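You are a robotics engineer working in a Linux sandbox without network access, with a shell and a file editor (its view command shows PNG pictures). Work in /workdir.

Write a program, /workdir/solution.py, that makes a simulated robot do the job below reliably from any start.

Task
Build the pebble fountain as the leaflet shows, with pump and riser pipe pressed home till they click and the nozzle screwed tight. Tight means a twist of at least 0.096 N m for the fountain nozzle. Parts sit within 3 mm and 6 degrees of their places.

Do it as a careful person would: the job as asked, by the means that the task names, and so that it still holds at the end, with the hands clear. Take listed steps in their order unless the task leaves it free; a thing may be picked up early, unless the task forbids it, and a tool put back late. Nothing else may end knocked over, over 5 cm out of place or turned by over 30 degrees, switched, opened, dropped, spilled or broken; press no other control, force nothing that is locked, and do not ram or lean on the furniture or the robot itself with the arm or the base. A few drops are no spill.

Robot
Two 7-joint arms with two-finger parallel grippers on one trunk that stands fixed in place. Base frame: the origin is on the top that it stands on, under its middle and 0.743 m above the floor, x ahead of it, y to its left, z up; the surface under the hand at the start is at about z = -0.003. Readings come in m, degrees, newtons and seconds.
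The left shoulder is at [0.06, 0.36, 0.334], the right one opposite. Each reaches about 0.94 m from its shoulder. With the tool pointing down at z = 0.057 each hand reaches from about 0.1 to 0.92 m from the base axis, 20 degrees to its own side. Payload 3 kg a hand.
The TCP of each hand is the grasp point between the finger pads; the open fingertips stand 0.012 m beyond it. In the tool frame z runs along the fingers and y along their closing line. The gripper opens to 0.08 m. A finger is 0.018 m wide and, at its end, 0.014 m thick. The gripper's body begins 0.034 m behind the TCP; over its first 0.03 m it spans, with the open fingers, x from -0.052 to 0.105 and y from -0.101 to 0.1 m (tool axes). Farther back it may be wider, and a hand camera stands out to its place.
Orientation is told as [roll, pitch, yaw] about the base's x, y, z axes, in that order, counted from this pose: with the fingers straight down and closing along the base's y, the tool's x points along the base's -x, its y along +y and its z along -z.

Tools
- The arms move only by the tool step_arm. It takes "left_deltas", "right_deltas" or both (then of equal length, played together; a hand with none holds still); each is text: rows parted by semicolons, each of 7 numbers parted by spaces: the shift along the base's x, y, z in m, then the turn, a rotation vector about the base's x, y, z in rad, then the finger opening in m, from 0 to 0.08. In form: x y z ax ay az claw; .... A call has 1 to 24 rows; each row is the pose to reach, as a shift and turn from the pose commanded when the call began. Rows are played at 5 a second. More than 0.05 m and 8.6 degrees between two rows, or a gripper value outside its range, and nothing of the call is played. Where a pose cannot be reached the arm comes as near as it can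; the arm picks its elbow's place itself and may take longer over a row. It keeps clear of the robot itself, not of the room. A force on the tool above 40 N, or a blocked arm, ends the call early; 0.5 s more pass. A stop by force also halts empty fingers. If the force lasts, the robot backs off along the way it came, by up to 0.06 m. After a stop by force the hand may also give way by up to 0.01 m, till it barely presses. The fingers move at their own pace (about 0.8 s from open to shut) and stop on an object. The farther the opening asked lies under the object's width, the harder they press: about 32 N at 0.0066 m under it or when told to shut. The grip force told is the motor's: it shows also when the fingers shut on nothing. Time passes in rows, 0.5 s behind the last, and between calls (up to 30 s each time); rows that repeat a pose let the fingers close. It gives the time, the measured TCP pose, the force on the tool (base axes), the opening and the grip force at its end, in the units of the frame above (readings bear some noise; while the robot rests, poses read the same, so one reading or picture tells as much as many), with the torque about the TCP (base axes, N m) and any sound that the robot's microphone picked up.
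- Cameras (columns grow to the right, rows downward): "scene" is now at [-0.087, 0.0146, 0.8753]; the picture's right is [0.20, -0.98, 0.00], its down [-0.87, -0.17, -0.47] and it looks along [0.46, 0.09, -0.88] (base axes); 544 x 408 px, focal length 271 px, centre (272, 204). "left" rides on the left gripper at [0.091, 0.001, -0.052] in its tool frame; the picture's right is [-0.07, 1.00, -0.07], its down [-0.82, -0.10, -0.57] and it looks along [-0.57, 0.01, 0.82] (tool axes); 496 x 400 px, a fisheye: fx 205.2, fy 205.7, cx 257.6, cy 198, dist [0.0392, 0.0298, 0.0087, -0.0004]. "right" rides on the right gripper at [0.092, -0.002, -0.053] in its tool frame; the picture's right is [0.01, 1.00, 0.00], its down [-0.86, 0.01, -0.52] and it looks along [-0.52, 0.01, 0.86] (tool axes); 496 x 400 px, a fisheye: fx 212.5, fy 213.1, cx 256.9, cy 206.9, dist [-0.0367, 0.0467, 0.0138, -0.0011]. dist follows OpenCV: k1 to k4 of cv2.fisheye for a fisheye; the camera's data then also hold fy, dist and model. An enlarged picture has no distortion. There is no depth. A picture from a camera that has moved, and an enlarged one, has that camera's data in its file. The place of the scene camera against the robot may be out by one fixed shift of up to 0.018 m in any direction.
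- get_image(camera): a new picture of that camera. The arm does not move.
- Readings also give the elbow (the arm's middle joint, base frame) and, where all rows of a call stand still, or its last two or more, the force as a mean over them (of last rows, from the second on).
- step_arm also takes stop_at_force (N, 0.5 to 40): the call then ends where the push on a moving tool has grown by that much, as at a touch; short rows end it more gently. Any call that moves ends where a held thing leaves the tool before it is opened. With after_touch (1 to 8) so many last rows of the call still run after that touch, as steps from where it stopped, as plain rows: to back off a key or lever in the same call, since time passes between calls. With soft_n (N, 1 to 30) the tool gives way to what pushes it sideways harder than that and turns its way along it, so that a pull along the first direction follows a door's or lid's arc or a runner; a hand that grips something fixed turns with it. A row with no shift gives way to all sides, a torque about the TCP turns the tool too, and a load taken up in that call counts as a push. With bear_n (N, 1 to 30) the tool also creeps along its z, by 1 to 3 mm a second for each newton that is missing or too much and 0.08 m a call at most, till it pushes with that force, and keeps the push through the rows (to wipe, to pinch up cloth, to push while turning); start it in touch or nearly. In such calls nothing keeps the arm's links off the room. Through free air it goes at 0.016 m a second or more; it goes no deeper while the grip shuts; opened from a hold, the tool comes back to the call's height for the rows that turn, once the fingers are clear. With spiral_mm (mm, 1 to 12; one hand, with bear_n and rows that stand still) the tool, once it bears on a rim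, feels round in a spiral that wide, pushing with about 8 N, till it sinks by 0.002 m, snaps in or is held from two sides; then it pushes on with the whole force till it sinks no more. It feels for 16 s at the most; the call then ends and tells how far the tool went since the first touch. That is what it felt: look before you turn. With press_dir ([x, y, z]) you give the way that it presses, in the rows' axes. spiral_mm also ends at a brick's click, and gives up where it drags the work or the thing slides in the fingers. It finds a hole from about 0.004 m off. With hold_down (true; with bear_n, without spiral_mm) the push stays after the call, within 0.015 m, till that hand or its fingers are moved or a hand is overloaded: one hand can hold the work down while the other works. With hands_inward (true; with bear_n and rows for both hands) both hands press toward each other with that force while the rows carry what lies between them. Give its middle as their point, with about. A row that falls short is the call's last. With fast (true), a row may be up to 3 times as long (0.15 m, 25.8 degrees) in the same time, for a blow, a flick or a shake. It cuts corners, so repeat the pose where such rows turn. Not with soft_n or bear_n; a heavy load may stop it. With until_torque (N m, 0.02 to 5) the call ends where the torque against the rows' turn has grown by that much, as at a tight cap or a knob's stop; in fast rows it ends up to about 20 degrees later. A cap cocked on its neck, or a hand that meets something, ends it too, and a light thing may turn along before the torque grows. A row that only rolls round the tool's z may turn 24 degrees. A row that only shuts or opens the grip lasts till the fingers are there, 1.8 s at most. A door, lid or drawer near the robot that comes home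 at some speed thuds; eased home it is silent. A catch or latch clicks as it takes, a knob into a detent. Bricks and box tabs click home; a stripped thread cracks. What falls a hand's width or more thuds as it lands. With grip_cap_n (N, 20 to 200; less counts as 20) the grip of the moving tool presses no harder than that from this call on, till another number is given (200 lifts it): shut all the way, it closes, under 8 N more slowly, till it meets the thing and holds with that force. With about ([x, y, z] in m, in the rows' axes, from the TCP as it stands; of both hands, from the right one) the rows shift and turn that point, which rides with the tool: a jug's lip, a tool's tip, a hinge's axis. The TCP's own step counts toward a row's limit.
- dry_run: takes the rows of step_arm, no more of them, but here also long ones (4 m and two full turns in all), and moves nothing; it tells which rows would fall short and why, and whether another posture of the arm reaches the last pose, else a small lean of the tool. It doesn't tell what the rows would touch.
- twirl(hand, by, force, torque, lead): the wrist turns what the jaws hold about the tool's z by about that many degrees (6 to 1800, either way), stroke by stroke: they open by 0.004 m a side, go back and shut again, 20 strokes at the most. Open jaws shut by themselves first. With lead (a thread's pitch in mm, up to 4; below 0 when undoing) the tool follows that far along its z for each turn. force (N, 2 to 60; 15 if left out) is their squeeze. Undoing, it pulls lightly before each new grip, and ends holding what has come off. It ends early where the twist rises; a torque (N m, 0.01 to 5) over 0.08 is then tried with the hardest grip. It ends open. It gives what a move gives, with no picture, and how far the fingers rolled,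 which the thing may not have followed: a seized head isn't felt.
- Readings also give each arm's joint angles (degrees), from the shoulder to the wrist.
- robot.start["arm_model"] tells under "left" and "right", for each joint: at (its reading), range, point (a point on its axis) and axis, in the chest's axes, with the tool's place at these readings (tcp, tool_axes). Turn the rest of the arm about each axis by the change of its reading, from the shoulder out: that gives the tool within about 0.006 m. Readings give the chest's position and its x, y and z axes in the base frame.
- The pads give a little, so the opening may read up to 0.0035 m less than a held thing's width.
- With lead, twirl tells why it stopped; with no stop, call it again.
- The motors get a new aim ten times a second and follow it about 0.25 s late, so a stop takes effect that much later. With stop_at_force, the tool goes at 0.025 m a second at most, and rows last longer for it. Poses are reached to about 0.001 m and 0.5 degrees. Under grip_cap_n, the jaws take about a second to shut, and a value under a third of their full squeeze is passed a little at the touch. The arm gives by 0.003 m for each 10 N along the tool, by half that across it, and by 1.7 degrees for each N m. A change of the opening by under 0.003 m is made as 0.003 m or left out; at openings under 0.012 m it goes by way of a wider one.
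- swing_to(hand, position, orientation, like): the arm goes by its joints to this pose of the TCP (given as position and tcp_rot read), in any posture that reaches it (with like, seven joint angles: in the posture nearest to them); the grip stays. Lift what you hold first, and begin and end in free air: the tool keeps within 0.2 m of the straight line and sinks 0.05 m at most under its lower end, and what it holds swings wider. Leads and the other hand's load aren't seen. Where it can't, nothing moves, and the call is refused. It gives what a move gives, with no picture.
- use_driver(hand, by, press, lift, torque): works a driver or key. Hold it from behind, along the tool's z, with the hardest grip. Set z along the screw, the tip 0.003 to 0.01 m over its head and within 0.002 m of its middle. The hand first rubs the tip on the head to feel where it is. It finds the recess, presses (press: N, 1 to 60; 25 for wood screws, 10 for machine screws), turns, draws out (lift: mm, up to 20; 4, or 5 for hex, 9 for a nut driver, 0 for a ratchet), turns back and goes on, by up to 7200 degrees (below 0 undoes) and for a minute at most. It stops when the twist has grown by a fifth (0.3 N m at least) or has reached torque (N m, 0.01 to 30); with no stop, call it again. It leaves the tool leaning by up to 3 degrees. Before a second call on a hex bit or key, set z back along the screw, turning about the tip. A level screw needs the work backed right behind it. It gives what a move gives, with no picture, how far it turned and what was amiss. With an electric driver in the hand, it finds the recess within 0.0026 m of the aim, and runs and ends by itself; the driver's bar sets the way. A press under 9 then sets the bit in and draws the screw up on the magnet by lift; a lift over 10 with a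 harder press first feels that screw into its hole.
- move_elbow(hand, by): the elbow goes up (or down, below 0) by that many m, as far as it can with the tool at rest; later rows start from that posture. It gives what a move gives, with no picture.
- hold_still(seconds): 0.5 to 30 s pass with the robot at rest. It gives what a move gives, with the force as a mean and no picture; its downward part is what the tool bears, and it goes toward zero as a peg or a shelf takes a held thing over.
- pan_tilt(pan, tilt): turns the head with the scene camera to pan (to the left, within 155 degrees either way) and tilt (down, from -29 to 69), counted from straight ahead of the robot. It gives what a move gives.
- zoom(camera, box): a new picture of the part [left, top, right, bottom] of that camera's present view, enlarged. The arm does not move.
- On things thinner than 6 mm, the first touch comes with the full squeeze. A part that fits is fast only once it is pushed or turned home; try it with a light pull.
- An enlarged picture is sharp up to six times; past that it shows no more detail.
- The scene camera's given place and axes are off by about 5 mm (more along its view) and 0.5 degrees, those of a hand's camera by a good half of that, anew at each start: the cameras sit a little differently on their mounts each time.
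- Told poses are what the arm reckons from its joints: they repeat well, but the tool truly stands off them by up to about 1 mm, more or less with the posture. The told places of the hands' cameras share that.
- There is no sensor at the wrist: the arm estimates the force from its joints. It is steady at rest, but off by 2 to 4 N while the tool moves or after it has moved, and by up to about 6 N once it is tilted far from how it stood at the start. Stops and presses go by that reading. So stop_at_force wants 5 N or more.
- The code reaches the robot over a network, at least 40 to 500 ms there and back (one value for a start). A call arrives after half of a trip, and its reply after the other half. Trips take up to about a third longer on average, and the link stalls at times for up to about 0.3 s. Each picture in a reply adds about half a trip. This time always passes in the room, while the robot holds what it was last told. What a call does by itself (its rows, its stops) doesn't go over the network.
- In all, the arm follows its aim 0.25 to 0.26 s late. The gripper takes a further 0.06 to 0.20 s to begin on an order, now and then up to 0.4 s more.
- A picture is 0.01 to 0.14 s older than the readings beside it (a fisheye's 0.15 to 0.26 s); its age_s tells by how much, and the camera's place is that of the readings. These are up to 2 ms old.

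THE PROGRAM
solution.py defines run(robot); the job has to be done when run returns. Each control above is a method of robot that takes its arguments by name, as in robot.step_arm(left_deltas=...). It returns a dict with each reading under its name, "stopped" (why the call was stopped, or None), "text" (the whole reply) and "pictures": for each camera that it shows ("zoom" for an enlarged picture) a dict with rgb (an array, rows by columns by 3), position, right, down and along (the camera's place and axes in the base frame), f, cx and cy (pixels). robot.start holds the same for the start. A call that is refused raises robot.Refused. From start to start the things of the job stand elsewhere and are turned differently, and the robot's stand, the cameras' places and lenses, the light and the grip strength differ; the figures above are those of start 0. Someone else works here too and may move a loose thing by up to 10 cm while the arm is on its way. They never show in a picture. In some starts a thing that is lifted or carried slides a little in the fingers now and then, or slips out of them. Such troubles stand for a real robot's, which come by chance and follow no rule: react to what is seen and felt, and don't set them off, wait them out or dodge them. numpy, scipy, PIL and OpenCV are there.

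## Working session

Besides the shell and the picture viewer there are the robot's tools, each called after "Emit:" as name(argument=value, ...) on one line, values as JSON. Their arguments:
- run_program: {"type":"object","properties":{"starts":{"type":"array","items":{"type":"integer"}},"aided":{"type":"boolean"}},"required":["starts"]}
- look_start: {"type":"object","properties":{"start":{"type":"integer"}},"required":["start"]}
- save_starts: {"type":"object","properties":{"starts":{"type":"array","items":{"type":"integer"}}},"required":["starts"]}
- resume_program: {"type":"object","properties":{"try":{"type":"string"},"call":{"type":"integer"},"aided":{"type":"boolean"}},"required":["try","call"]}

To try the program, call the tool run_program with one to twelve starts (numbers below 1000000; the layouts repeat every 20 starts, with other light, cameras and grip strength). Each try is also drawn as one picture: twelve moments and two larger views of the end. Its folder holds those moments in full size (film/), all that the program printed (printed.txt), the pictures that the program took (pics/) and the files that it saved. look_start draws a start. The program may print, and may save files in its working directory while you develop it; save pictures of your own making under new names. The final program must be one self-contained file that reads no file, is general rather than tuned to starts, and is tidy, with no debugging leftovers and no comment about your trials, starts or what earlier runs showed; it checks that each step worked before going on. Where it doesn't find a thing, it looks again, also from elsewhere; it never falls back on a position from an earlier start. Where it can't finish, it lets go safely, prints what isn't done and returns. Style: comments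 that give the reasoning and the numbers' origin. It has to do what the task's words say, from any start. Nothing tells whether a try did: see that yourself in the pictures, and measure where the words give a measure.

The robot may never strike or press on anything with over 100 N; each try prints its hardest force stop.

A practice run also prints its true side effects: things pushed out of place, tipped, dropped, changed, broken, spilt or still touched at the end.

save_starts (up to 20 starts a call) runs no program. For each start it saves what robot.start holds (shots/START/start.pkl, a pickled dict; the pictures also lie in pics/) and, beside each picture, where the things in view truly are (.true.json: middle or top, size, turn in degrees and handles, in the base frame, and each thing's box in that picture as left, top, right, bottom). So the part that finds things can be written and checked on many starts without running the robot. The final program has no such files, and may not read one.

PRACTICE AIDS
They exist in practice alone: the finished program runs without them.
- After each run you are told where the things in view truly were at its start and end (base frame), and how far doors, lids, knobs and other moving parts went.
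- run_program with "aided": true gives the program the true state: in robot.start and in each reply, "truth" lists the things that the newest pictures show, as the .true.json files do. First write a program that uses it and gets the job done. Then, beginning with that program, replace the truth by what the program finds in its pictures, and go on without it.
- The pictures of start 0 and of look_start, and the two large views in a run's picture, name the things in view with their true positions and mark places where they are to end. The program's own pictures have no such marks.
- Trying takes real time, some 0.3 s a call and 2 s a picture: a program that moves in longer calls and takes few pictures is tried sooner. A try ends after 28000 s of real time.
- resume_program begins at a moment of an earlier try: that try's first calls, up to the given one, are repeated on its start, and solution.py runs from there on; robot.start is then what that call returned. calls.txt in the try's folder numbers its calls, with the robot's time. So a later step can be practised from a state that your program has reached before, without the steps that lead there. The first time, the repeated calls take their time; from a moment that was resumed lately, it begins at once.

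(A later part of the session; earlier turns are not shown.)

```bash
cd /workdir && ls && wc -l src/*.py
```

```text
base0.py
body.py
bodyfit.py
build.sh
dev.py
dims.py
e1.py
e2.py
e3.py
e4.py
e5.py
ed.py
exp.sh
exp_common.py
fm.py
learn.py
learn2.py
lg.sh
lib.py
mont.py
opts.py
pics
py
runs
shots
solution.py
src
src.bak1
start0
t1.py
t2.py
t3.py
t4.py
t5.py
t6.py
t7.py
t8.py
tips.py
tmp
truth.py
vf.py
why.sh
   199 src/10_kin.py
    99 src/15_body.py
   101 src/20_cam.py
   176 src/30_fit.py
   122 src/40_parts.py
   198 src/50_find.py
   246 src/55_world.py
   289 src/60_plan.py
   210 src/70_arm.py
   532 src/80_job.py
  2172 total
```

```bash
cd /workdir && cat src/80_job.py
```

```text
# ---------------------------------------------------------------- the job

TRIES = 6
TIGHT = (0.125, 0.125, 0.125, 0.125, 0.11, 0.1)  # N m, call by call; 0.096 is asked, and the pads slip at about 0.19
# Where to try next (mm in the tool's level axes) when a part meets the rim of its seat. The camera
# looks along x, so that is where it judges worst.
PECKS = ((0, 0), (0, 0), (1.2, 0), (-1.2, 0), (0, 1.2), (0, -1.2), (2.4, 0), (-2.4, 0))


def surround(thing, margin):
    """Points round a thing, for an enlarged picture of it."""
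    return (skin(thing.boxes(), 0.03)[:, None] + rectangle(margin, margin, 0)).reshape(-1, 3)


def easiest(stations, purpose):
    station = min(filter(None, stations), key=lambda station: station.strain, default=None)
    if not station:
        raise Trouble(f"there is no way to {purpose}")
    return station


def nearest_turn(seat, yaw):
    """The seat's pose, turned as near to `yaw` as the part's symmetry allows."""
    period = seat.kind.period
    return upright(seat.place, yaw + (wrap(yaw_of(seat.T) - yaw, period) if period else 0))


class Job:
    def __init__(self, robot):
        self.world = World()
        self.rig = Rig(robot, self.world)
        self.arms = self.rig.arms
        self.mat = {}  # its tone, for each camera
        self.calibrated = False

    def planner(self, leave_out=None):
        # Until the cameras are calibrated, the map may be out by 0.03 m.
        return Planner(self.world, self.arms, leave_out, berth=0.01 if self.calibrated else 0.04)

    # ---- getting to know the table

    def park_arms(self):
        if self.world.basin:
            planner = self.planner()
            for arm in self.arms:
                arm.park(planner)
            return
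        # Before anything is known, they go straight up and back, over all that a table holds.
        for arm in self.arms:
            x, y, z = arm.tool[:3, 3]
            arm.glide(pose([min(x, 0.5), y, max(z, 0.42)], arm.tool[:3, :3]), step=0.04)
        for arm in self.arms:
            arm.swing(arm.q, PARKED)

    def mark_ground(self, camera, pictures, anew=False):
        if anew or camera not in self.mat:
            self.mat[camera] = mat_tone(pictures[0], self.world.table)
        for picture in pictures:
            picture.tints, picture.bare = against(tones(picture), self.mat[camera], MAT_SPREAD)
        return pictures

    def scene_pictures(self, spots=()):
        """The head's view of the table, then enlarged pictures of some spots on it."""
        self.park_arms()
        self.rig.do("pan_tilt", pan=0, tilt=66)
        whole = self.rig.picture("scene")
        tiles = [self.rig.picture("scene", whole.frame(rectangle(0.26, 0.24, 0) + [x, y, 0])) for x, y in spots]
        return self.mark_ground("scene", [whole] + tiles, anew=True)

    def look_at(self, arm, planner, point, distance, lean, yaws=YAWS[::2]):
        """Point a hand's camera at something from about that far; tells whether it could."""
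        back = pose(-apply(SIGHT @ arm.lens.bracket, distance * UP))
        stations = [planner.station(arm, pose(point, tool_axes(yaw, lean)) @ back, 0) for yaw in yaws]
        for station in sorted(filter(None, stations), key=lambda station: station.strain + 30 * station.rise)[:3]:
            try:
                arm.visit(planner, station)
                return True
            except Trouble:
                continue
        return False

    def sight_fingertips(self, arm):
        """The fingertips tell how the camera is shifted on its mount, and how it is rolled."""
        pictures = [arm.picture(apply(arm.tool, slab(0.014, 0.012, -0.008, 0.018, y=y))) for y in (-0.043, 0.043)]
        found, steps = [], np.linspace(-0.009, 0.009, 7)
        for shift in sorted(product(steps, steps, steps[1::2]), key=np.linalg.norm):
            for picture in pictures:
                picture.screens = []
                picture.remount(pose(shift))
            fit = Fit(fingertips(arm.width), pictures, arm.tool, 1, doubt(mount=(3, 0, 0.4)), 2)
            found.append((fit.closeness, pictures[0].mount))
            if fit.closeness > 0.68:  # laid on the wrong edges, it reaches about 0.45
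                break
        self.world.mounts[arm.hand] = max(found, key=first)[1]

    def calibrate(self, arm):
        """Views of the basin from all round give the camera's true aim, the table's height and the kit's size."""
        world, planner, fits = self.world, self.planner(), []
        if not self.look_at(arm, planner, world.basin.place, 0.3, 35):
            raise Trouble(f"the {arm.hand} hand cannot look at the basin")
        self.sight_fingertips(arm)
        basin = world.spot_basin(self.mark_ground(arm.hand, [arm.picture()]), BASIN_SCALES)
        for view in range(4):
            if view == 0 or self.look_at(arm, planner, basin.place, 0.22, 0, 120 * view + np.arange(-30, 31, 15)):
                pictures = [arm.picture(surround(basin, 0.015)), arm.picture(basin.place + circle(0.07, 0.015))]
                rough = Fit(BASIN.shape, pictures[:1], basin.T, basin.scale, doubt(10, 10, yaw=3), 8)
                fits.append(Fit(BASIN.shape + BAYS, pictures, rough.T, basin.scale, doubt(5, 5, 2, 2), 2))
                record(fits[-1], 'calibrate')  #DEV
        return world.reconcile(arm.hand, fits)

    def measure_basin(self):
        world, overview = self.world, self.scene_pictures()
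        world.basin = world.spot_basin(overview, BASIN_SCALES)
        world.map_clutter(overview)
        a, b = (self.calibrate(arm) for arm in self.arms)
        if not np.allclose(a.T, b.T, atol=[0.02] * 3 + [0.006]):
            raise Trouble("the two hands do not find the basin in the same place")
        world.basin = Thing(BASIN, upright((a.T + b.T)[:3, 3] / 2, yaw_of(a.T + b.T)), (a.scale + b.scale) / 2)

    def survey(self):
        """Look over the whole table, with the head and with each hand from two places that vary."""
        world = self.world
        if not self.calibrated:
            self.measure_basin()
        pictures = self.scene_pictures(product((0.17, 0.62), (-0.6, -0.2, 0.2, 0.6)))
        if not self.calibrated:
            world.line_up_scene(pictures)
            self.calibrated = True
        planner = self.planner()
        for spot in [(0.45, -0.2), (0.3, -0.58), (0.45, 0.2), (0.3, 0.58)] + 2 * world.hemmed_in:
            arm = self.arms[int(spot[1] < 0)]
            below = np.r_[spot + self.rig.random.uniform(-0.05, 0.05, 2), 0]
            if self.look_at(arm, planner, below, 0.5, 35):
                views = [arm.picture(), arm.picture(below + circle(0.25, 0))]
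                pictures += self.mark_ground(arm.hand, views, anew=True)
        world.take_stock(pictures)

    def check_neighbours(self, arm):
        """Bare mat where a thing near the hand should be means that the map is out of date."""
        picture = self.mark_ground(arm.hand, [arm.picture()])[0]
        for thing in self.world.loose + [self.world.basin]:
            body = thing.solids()[0]
            core = (body + body.mean(0)) / 2
            if np.linalg.norm(thing.place - arm.tool[:3, 3]) < 0.3:
                if np.mean(picture.marked(core, picture.bare) & picture.shows(core)) > 0.5:
                    raise Trouble(f"the {thing.kind.name} is no longer where it was")

    # ---- taking a part

    def plan(self, seat, parts):
        """The best next move toward filling a seat with one of these parts."""
        planners, moves = [self.planner(leave_out=part) for part in parts], []
        for way in (Planner.fitting, Planner.staging):
            if not any(move.cost < 12 for move in moves):  # two easy moves cost about that
                moves += filter(None, (way(planner, part, seat) for planner, part in zip(planners, parts)))
        if moves:
            return min(moves, key=lambda move: move.cost + 10 * (move.part.quality < SURE))
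        self.world.mistaken, self.world.hemmed_in = [], [part.place[:2] for part in parts[:1]]
        self.world.fallen.add(seat.kind)
        raise Trouble(f"no {seat.kind.name} " + ("can be reached" if parts else "is to be seen"))

    def examine(self, arm, part):
        """Settle from close by that the part is what it seemed, and just how it lies."""
        world, whole, fits = self.world, part.kind.whole, []
        picture = arm.picture(surround(part, 0.015), [world.basin] + world.built())
        for kind in [whole] + whole.sides * (whole in world.fallen) + LOOK_ALIKES.get(whole, []):
            turned, tipped = bool(kind.period), kind is not kind.whole
            guess = match_near(kind.shape, part, picture, 12, turned * (8 if kind is part.kind else kind.period // 2))
            fit = best_fit(kind, [picture], [guess], part.scale, doubt(3, 0.5 + 3 * tipped, yaw=3 * turned), 2)
            fits.append((fit.closeness, fit, kind))
        _, fit, kind = max(fits, key=first)
        record(fit, 'examine%d' % ([kind.whole] + whole.sides).index(kind))  #DEV
        if fit.support < 0.4 or kind.whole is not whole:
            world.mistaken.append(part)
            raise Trouble(f"the {whole.name} is not where it seemed to be")
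        part.kind, part.T, part.quality = kind, pose([*fit.T[:2, 3], part.place[2]], fit.T[:3, :3]), CLOSE_UP

    def take(self, arm, part, grip):
        """Come down on a part, shut the fingers, see how it lies between them, and lift it."""
        kind = part.kind
        arm.opening = opening_for(part, grip)
        arm.move(shifted(grip, arm.above(grip) * UP))
        arm.move(shifted(grip, (part.top - tips_height(grip) + 0.012) * UP))
        if not arm.glide(grip, 0.003, stop_at_force=TOUCH) and arm.above(grip) > 0.003:
            arm.failures.append(grip)
            raise Trouble(f"the fingers met something beside the {kind.name}")
        arm.jaws(0)
        narrowest = np.ptp(kind.solids[kind in (PIPE, DECK)][:, :2], axis=0).min() * part.scale / 1000
        if not narrowest - 0.004 < arm.width < width_across(part, grip) + 0.002:
            arm.jaws(opening_for(part, grip))
            self.world.mistaken.append(part)
            raise Trouble(f"the fingers did not close on the {kind.name}")
        # The jaws centre the part, and turn one that lay askew.
        picture, turned = arm.picture(surround(part, 0.006)), bool(kind.period)
        askew = abs(wrap(yaw_of(grip) - yaw_of(part.T), kind.grip_period))
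        guesses = [part.T, match_near(kind.shape, part, picture, 3 + askew / 10, round(askew) * turned)]
        sigma = doubt(2, 0.8, kind.whole is PIPE, 2 * turned, size=0.4)
        fit = closest(Fit(kind.shape, [picture], T, part.scale, sigma, 2) for T in guesses)
        record(fit, 'take')  #DEV
        arm.held = Thing(kind, inverse(arm.tool) @ fit.T, fit.scale).whole
        self.world.loose.remove(part)
        arm.rise(0.04)

    def check_hold(self, arm):
        """See how the part lies in the fingers now: it may have slid down, and a long one may have swung."""
        part, kind = arm.part(arm.tool), arm.held.kind
        picture, turned, long = arm.picture(surround(part, 0.01)), bool(kind.period), kind is PIPE or kind.radius > 30
        fit = Fit(kind.shape, [picture], part.T, part.scale, doubt(1, 0.3, kind is PIPE, turned), 1)
        swung = [arm.tool @ pose(rotation=turn([0, 1, 0], angle)) @ arm.held.T for angle in (-7, 7) if long]
        sigma, slides = doubt(2, 2, 2 * long, 2 * turned), np.arange(0, part.top - tips_height(arm.tool), 0.004)[:9]
        slid = closest(Fit(kind.shape, [picture], shifted(T, -down * UP), part.scale, sigma, 2)
                       for T in [part.T] + swung for down in slides)
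        if slid.closeness > fit.closeness + 0.08:  # its further freedoms alone gain up to that
            fit = slid
        print(f"  hold {kind.name}: sup {fit.support:.2f} clo {fit.closeness:.2f} slid {fit is slid} {slid.closeness:.2f} by {1000 * (fit.T - part.T)[:3, 3]} {np.degrees(rotvec(fit.T[:3, :3] @ part.T[:3, :3].T))}", file=LOG); record(fit, 'hold')  #DEV
        if fit.support < 0.25:
            raise Trouble(f"the {kind.name} has shifted in the fingers")
        arm.held.T = inverse(arm.tool) @ fit.T

    def feel_down(self, arm, home, depth, end):
        """Go down to `end` above a pose, most slowly from `depth` on; returns how far above it the hand got.

        The joints stick a little, so it goes in legs, each of which takes out the last one's error."""
        arm.move(shifted(home, arm.above(home) * UP))
        for height, step in ((depth + 0.01, 0.005), (depth + 0.003, 0.004), (max(end, depth - 0.014), CREEP),
                             (end + 0.004, 0.004), (end, CREEP)):
            if height < arm.above(home) - 0.0007:
                if not arm.glide(shifted(home, height * UP), step, stop_at_force=TOUCH):
                    break
        return arm.above(home)

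    def let_go(self, arm):
        part = arm.part(arm.tool)
        arm.held = None
        arm.jaws(min(WIDEST, max(arm.width + 2 * PLAY, 0.028)))
        return part

    def lay_down(self, arm, wanted=()):
        """Set the held part on the table: in one of the wanted poses, or else wherever there is room."""
        planner, opening, load = self.planner(), arm.width + 2 * PLAY, arm.load

        def stations(goals):
            found = (planner.delivery(arm, T @ inverse(arm.held.T), opening, load, MOST_FALL + 0.004) for T in goals)
            return list(islice(filter(None, found), 12))

        anywhere = (upright(spot, yaw) for spot in planner.free_spots(arm.held) for yaw in YAWS[::2])
        station = easiest(stations(wanted) or stations(anywhere), f"put the {arm.held.kind.name} down")
        arm.visit(planner, station)
        arm.move(shifted(station.tool, 0.045 * UP))
        self.feel_down(arm, station.tool, 0.006, -0.002)
        part = self.let_go(arm)
        self.world.loose.append(Thing(part.kind, upright([*part.place[:2], self.world.table], yaw_of(part.T)),
                                      self.world.scale, SURE + 0.01))
        arm.rise(0.05)

    # ---- fitting it

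    def landmark(self, seat):
        """The thing that a part goes onto, its edges that show where, and the mouth of the seat."""
        world = self.world
        under = [thing for thing in world.built() if np.linalg.norm((thing.place - seat.place)[:2]) < 0.01]
        if under:
            thing = max(under, key=lambda thing: thing.top)
            return thing, PIPE_TIP if thing.kind is PIPE else thing.kind.shape, thing.top
        if seat.kind is CUP:
            return seat, CUP_RING, seat.place[2] + SHALLOW[CUP][0]
        return world.basin, BAYS, seat.place[2] + 0.008

    def measure_seat(self, arm, planner, seat):
        """Where the seat is for this hand: seen past the held part from two sides, in the posture that will fit it."""
        basin, (thing, shape, mouth) = self.world.basin, self.landmark(seat)
        others = [other for other in self.world.built() if other.top > mouth + 0.001]
        walls = [basin.T @ pose(rotation=basin.scale * np.eye(3)) @ B for B in WALLS]
        above = shifted(nearest_turn(seat, yaw_of(arm.part(arm.tool).T)) @ inverse(arm.held.T),
                        (planner.limits(seat)["clearance"] + 0.015) * UP)
        spot = np.r_[seat.place[:2], mouth]
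        views = []
        # The deck fits the basin to half a degree, so it is moved aside till the basin's rim shows as well.
        radii = (0.12, 0.14) if seat.kind is DECK else (0.03, 0.045, 0.06, 0.08, 0.1)
        for offset in np.concatenate([circle(radius, 0, 12) for radius in radii]):
            tool = shifted(above, offset)
            view = arm.view_from(tool)
            view.screens += walls + [B for other in others + [arm.part(tool)] for B in other.boxes()]
            shown = view.shows(spot + circle(0.012 if thing.kind is PIPE else 0.028, 0, 24)).mean()
            if planner.can_sidestep(arm, above, offset):
                views.append((shown - 3 * np.linalg.norm(offset), offset))
        pair = max(combinations(views, 2), default=[(0, 0 * UP)],
                   key=lambda pair: pair[0][0] + pair[1][0] + min(0.6, 10 * np.linalg.norm(pair[0][1] - pair[1][1])))
        pictures, wide = [], []
        arm.move(above)
        for _, offset in pair:
            arm.move(shifted(above, offset))
            radius = {PIPE: 0.02, BASIN: 0.06}.get(thing.kind, 0.04)
            pictures.append(arm.picture(spot + circle(radius, 0), others + [arm.part(arm.tool)]))
            pictures[-1].screens += walls
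            if seat.kind is DECK or offset is pair[-1][1]:
                wide.append(arm.picture(surround(basin, 0.01), self.world.built() + [arm.part(arm.tool)]))
        whole = Fit(BASIN.shape, wide, basin.T, basin.scale, doubt(2, 1, yaw=1), 2)
        record(whole, 'whole')  #DEV
        guesses = [thing.T] + [match_near(shape, thing, picture, 6) for picture in pictures]
        sigma = doubt(across=3, height=1, yaw=2 * (thing.kind is BASIN))
        fit = closest(Fit(shape, pictures, T, thing.scale, sigma, 1.5) for T in guesses)
        record(fit, 'seat')  #DEV
        if fit.support < 0.3 or whole.seen > 0.3 and whole.support < 0.4:
            raise Trouble(f"the seat of the {seat.kind.name} is not where it was")
        correction = fit.T @ inverse(thing.T)
        turned = whole.moved[5] * (seat.kind is DECK)
        return seat.at(correction @ seat.T @ upright([0, 0, 0], turned)), apply(correction, spot)[2]

    def insert(self, arm, seat):
        """Bring the held part down into its seat, or onto the pipe as far as the hand can follow."""
        kind, planner, opening = seat.kind, self.planner(), arm.width + 2 * PLAY
        limits = planner.limits(seat)
        limits["most_drop"] += 0.004
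        arm.visit(planner, easiest((planner.delivery(arm, T @ inverse(arm.held.T), opening, arm.load, **limits)
                                    for T in equivalents(seat)), f"fit the {kind.name} as it is held"))
        for peck in PECKS:
            self.check_hold(arm)
            found, mouth = self.measure_seat(arm, planner, seat)
            yaw = yaw_of(arm.part(arm.tool).T)
            home = nearest_turn(found, yaw) @ inverse(arm.held.T)
            home = shifted(home, turn(UP, yaw_of(home)) @ [*peck, 0] / 1000)
            depth, short = mouth - found.place[2], 0.0
            if kind in SHALLOW:
                # It enters by less than the cameras can tell, so it first feels the mouth's height beside the seat.
                sink, aside = SHALLOW[kind]
                felt = self.feel_down(arm, shifted(home, aside * home[:3, 1]), depth, depth - 0.005)
                depth = np.clip(felt, depth - 0.003, depth + 0.003)
                short = depth - sink
                arm.rise(0.012)
            elif kind.drop:
                short = planner.lift_needed(nearest_turn(seat, yaw) @ inverse(arm.held.T), opening)
            left = self.feel_down(arm, home, depth, short - 0.0015 * (not kind.drop))
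            print(f"  in {kind.name}: left {1000 * left:.1f} short {1000 * short:.1f} depth {1000 * depth:.1f} off {1000 * (found.place - seat.place)} {wrap(yaw_of(found.T) - yaw_of(seat.T)):.2f} err {1000 * (arm.tool - home)[:2, 3]} {np.degrees(rotvec(arm.tool[:3, :3] @ home[:3, :3].T))}", file=LOG)  #DEV
            if left < short + min(0.004, 0.55 * (depth - short)):
                return
            arm.rise(max(0, limits["clearance"] - left) + 0.02)
        raise Trouble(f"the {kind.name} does not go into its seat")

    def press_home(self, arm, seat, clicks_before):
        """Push fits take up to 25 N. That is about all the pads can hold, so last they bear on the part's shoulder."""
        for k, force in enumerate((18, 30, 33, 33)):
            if self.rig.clicks > clicks_before:
                break
            if k == 2:
                self.let_go(arm)
                arm.rise(seat.solids()[-1][:, 2].min() + 0.004 - tips_height(arm.tool))
                arm.jaws(0)
                arm.held = seat.at(inverse(arm.tool) @ seat.T)
            arm.push(force)
        if self.rig.clicks == clicks_before:
            raise Trouble(f"the {seat.kind.name} did not click")

    def fetch(self, seat):
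        """Get a part for the seat into a hand that can fit it; returns that arm."""
        parts = [part for part in self.world.loose if part.kind.whole is seat.kind]
        for _ in range(8):
            move = self.plan(seat, parts)
            arm, part, planner, grip = move.take.arm, move.part, self.planner(leave_out=move.part), move.take.tool
            parts, expected = [part], copy(part)
            if part.quality < CLOSE_UP or not np.allclose(arm.tool[:2], grip[:2], atol=[0.15] * 3 + [0.025]):
                arm.opening = WIDEST
                arm.visit(planner, move.take)
                self.check_neighbours(arm)
                arm.move(shifted(grip, max(HOVER, planner.lift_needed(grip, WIDEST) + 0.02) * UP))
                self.examine(arm, part)
            # A plan holds if it was made after a close look, which this one bears out.
            if expected.quality == CLOSE_UP and np.allclose(part.T, expected.T, atol=[0.05] * 3 + [0.005]):
                self.take(arm, part, part.T @ inverse(expected.T) @ grip)
                if move.direct:
                    return arm
                self.lay_down(arm, equivalents(seat.at(move.goal)))
                parts = self.world.loose[-1:]
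        raise Trouble(f"no hand gets a good hold of the {seat.kind.name}")

    def fill(self, seat):
        """Put in the part of one step."""
        arm = self.fetch(seat)
        clicks = self.rig.clicks
        self.insert(arm, seat)
        if seat.kind in (PUMP, PIPE):
            self.press_home(arm, seat, clicks)
        self.let_go(arm)
        self.world.done += 1
        arm.rise(0.05)

    # ---- finishing a step

    def tighten(self, seat):
        """Screw the nozzle down from above until the twist is reached."""
        planner, pipe = self.planner(), self.world.fitted(PIPE)
        nozzle = seat.at(upright([*seat.place[:2], pipe.top - SHALLOW[NOZZLE][0]]))
        station = easiest((planner.station(arm, grip_on(nozzle, yaw, 0), 0.03) for arm in self.arms for yaw in YAWS),
                          "turn the nozzle")
        arm = station.arm
        arm.opening = opening_for(nozzle, station.tool)
        arm.visit(planner, station)
        picture = arm.picture(surround(nozzle, 0.015))
        guesses = [match_near(NOZZLE.shape, thing, picture, 6) for thing in (nozzle, seat)]
        fit = best_fit(NOZZLE, [picture], guesses, nozzle.scale, doubt(3, 1), 2)
        record(fit, 'tighten')  #DEV
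        if fit.support < 0.3:
            self.world.take_back()
            raise Trouble("the nozzle did not stay on the pipe")
        grip = shifted(station.tool, fit.T[:3, 3] - nozzle.place)
        self.feel_down(arm, grip, 0.003, 0)
        for torque in TIGHT:
            stopped = self.rig.do("twirl", hand=arm.hand, by=720, force=20, torque=torque, lead=NOZZLE_PITCH)
            if stopped:
                break
        arm.opening, sunk = arm.width, -arm.above(station.tool)
        arm.rise(0.04)
        if "torque asked" not in str(stopped) or sunk < 0.003:
            raise Trouble(f"the nozzle is not tight: {stopped}")

    def measure_turn(self, seat):
        """How far a part on the pipe is turned from its seat, seen from straight above together with the basin."""
        basin, planner = self.world.basin, self.planner()
        for arm in sorted(self.arms, key=lambda arm: np.linalg.norm(arm.tool[:3, 3] - seat.place)):
            if self.look_at(arm, planner, seat.place, 0.3, 35):
                picture = arm.picture(surround(basin, 0.01), [self.world.fitted(PIPE)])
                base = Fit(BASIN.shape, [picture], basin.T, basin.scale, doubt(2, 2, yaw=1), 3).T
                seat = seat.at(base @ inverse(basin.T) @ seat.T)
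                if seat.kind is not DECK:
                    picture = arm.picture(surround(seat, 0.02), [self.world.fitted(PIPE)])
                guesses = [match_near(seat.kind.shape, seat.at(shifted(seat.T, up * UP)), picture, 2, turned)
                           for up, turned in ((0, 0), (0, 40), (0.01, 4))]
                fit = closest(Fit(seat.kind.shape, [picture], T, seat.scale, doubt(2, 3, yaw=3), 2) for T in guesses)
                record(fit, 'lie'); print(f"  in lie {1000 * (fit.T - seat.T)[:3, 3]} {wrap(yaw_of(fit.T) - yaw_of(seat.T), 360):.2f}", file=LOG)  #DEV
                if fit.support > 0.3:
                    return wrap(yaw_of(fit.T) - yaw_of(seat.T))
        raise Trouble(f"the {seat.kind.name} is not to be seen on the pipe")

    def touch(self, seat, askew, end):
        """Rest the shut fingers on one end of a part on the pipe; returns the arm, and how much too high the end is."""
        planner = self.planner()
        length, _, height = seat.kind.solids[0].max(0) * seat.scale / 1000
        spot = apply(seat.T @ upright([0, 0, 0], askew), [0.72 * end * length, 0, height])
        tools = (pose(spot, tool_axes(yaw, lean)) for lean in (0, -25, 45, 60) for yaw in YAWS[::2])
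        tools = [shifted(T, (spot[2] - tips_height(T)) * UP) for T in tools]
        station = easiest((planner.station(arm, T, 0.04) for T in tools for arm in self.arms
                           if all(planner.lift_needed(shifted(T, by), 0) < 0.002 for by in circle(0.005, 0, 6))),
                          f"touch the {seat.kind.name}")
        station.arm.opening = 0
        station.arm.visit(planner, station)
        return station.arm, self.feel_down(station.arm, station.tool, 0.01, -0.005)

    def drag_round(self, arm, centre, angles):
        """Lead the resting fingers round the pipe, through some angles, at half a degree a row."""
        resting = inverse(pose(centre)) @ shifted(arm.tool, -0.0015 * UP)  # that adds about 4 N
        legs = [np.linspace(a, b, 2 + int(2 * abs(b - a))) for a, b in zip([0] + angles, angles)]
        arm.follow([upright(centre, angle) @ resting for angle in np.concatenate(legs)])

    def true_up(self, seat):
        """Turn a pebble back if it has swung round on its way down the pipe."""
        for end in (1, -1, 1, -1):
            askew = self.measure_turn(seat)
            if abs(askew) < 3:
                return
            arm, _ = self.touch(seat, askew, end)
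            self.drag_round(arm, seat.place, [-askew - np.sign(askew)])  # the arm gives by about a degree's worth
            arm.rise(0.04)
        raise Trouble(f"the {seat.kind.name} does not point the right way")

    def settle(self, deck):
        """The deck mostly lands on the basin's rim, 10 mm too high. Turned to and fro, it drops in."""
        ends_down = 0
        for end in (1, -1) * 4:
            askew = 0 if ends_down else self.measure_turn(deck)
            arm, high = self.touch(deck, askew, end)
            print(f"  in settle {1000 * high:.1f}", file=LOG)  #DEV
            ends_down = ends_down + 1 if high < 0.004 else 0
            if not ends_down:
                self.drag_round(arm, deck.place, [angle - askew for angle in (3, -3, 0)])
            arm.rise(0.04)
            if ends_down == 2:
                return
        raise Trouble("the deck does not sink into the basin")

    def finish(self, seat):
        if seat.kind is NOZZLE:
            self.tighten(seat)
        elif seat.kind is DECK:
            self.settle(seat)
        elif seat.kind.period == 360:
            self.true_up(seat)

    # ---- all of it

    def free_hands(self):
        for arm in self.arms:
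            if arm.held:
                self.world.fallen.add(arm.held.kind)
                self.lay_down(arm)

    def build(self):
        """Go through the steps. After any trouble, look over the whole table again."""
        world, surveyed, tries = self.world, False, 0
        while world.checked < len(STEPS) and tries < TRIES:
            try:
                if not surveyed:
                    self.free_hands()
                    self.survey()
                    surveyed = True
                seat = world.seated(STEPS[world.checked])
                if world.done == world.checked:
                    self.fill(seat)
                self.finish(seat)
                world.checked, world.hemmed_in, tries = world.done, [], 0
            except Trouble as trouble:
                print(trouble)
                print('!!', trouble, file=LOG)  #DEV
                surveyed, tries = False, tries + 1

    def stand_clear(self):
        for arm, _ in product(self.arms, range(3)):
            try:
                self.free_hands()
                arm.park(self.planner())
            except Trouble as trouble:
                print(trouble)


def run(robot):
    job = Job(robot)
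    job.build()
    if job.world.basin:
        job.stand_clear()
    undone = [step[0].name for step in STEPS[job.world.checked:]]
    print("Not done: " + ", ".join(undone) if undone else "The fountain is built.")
```

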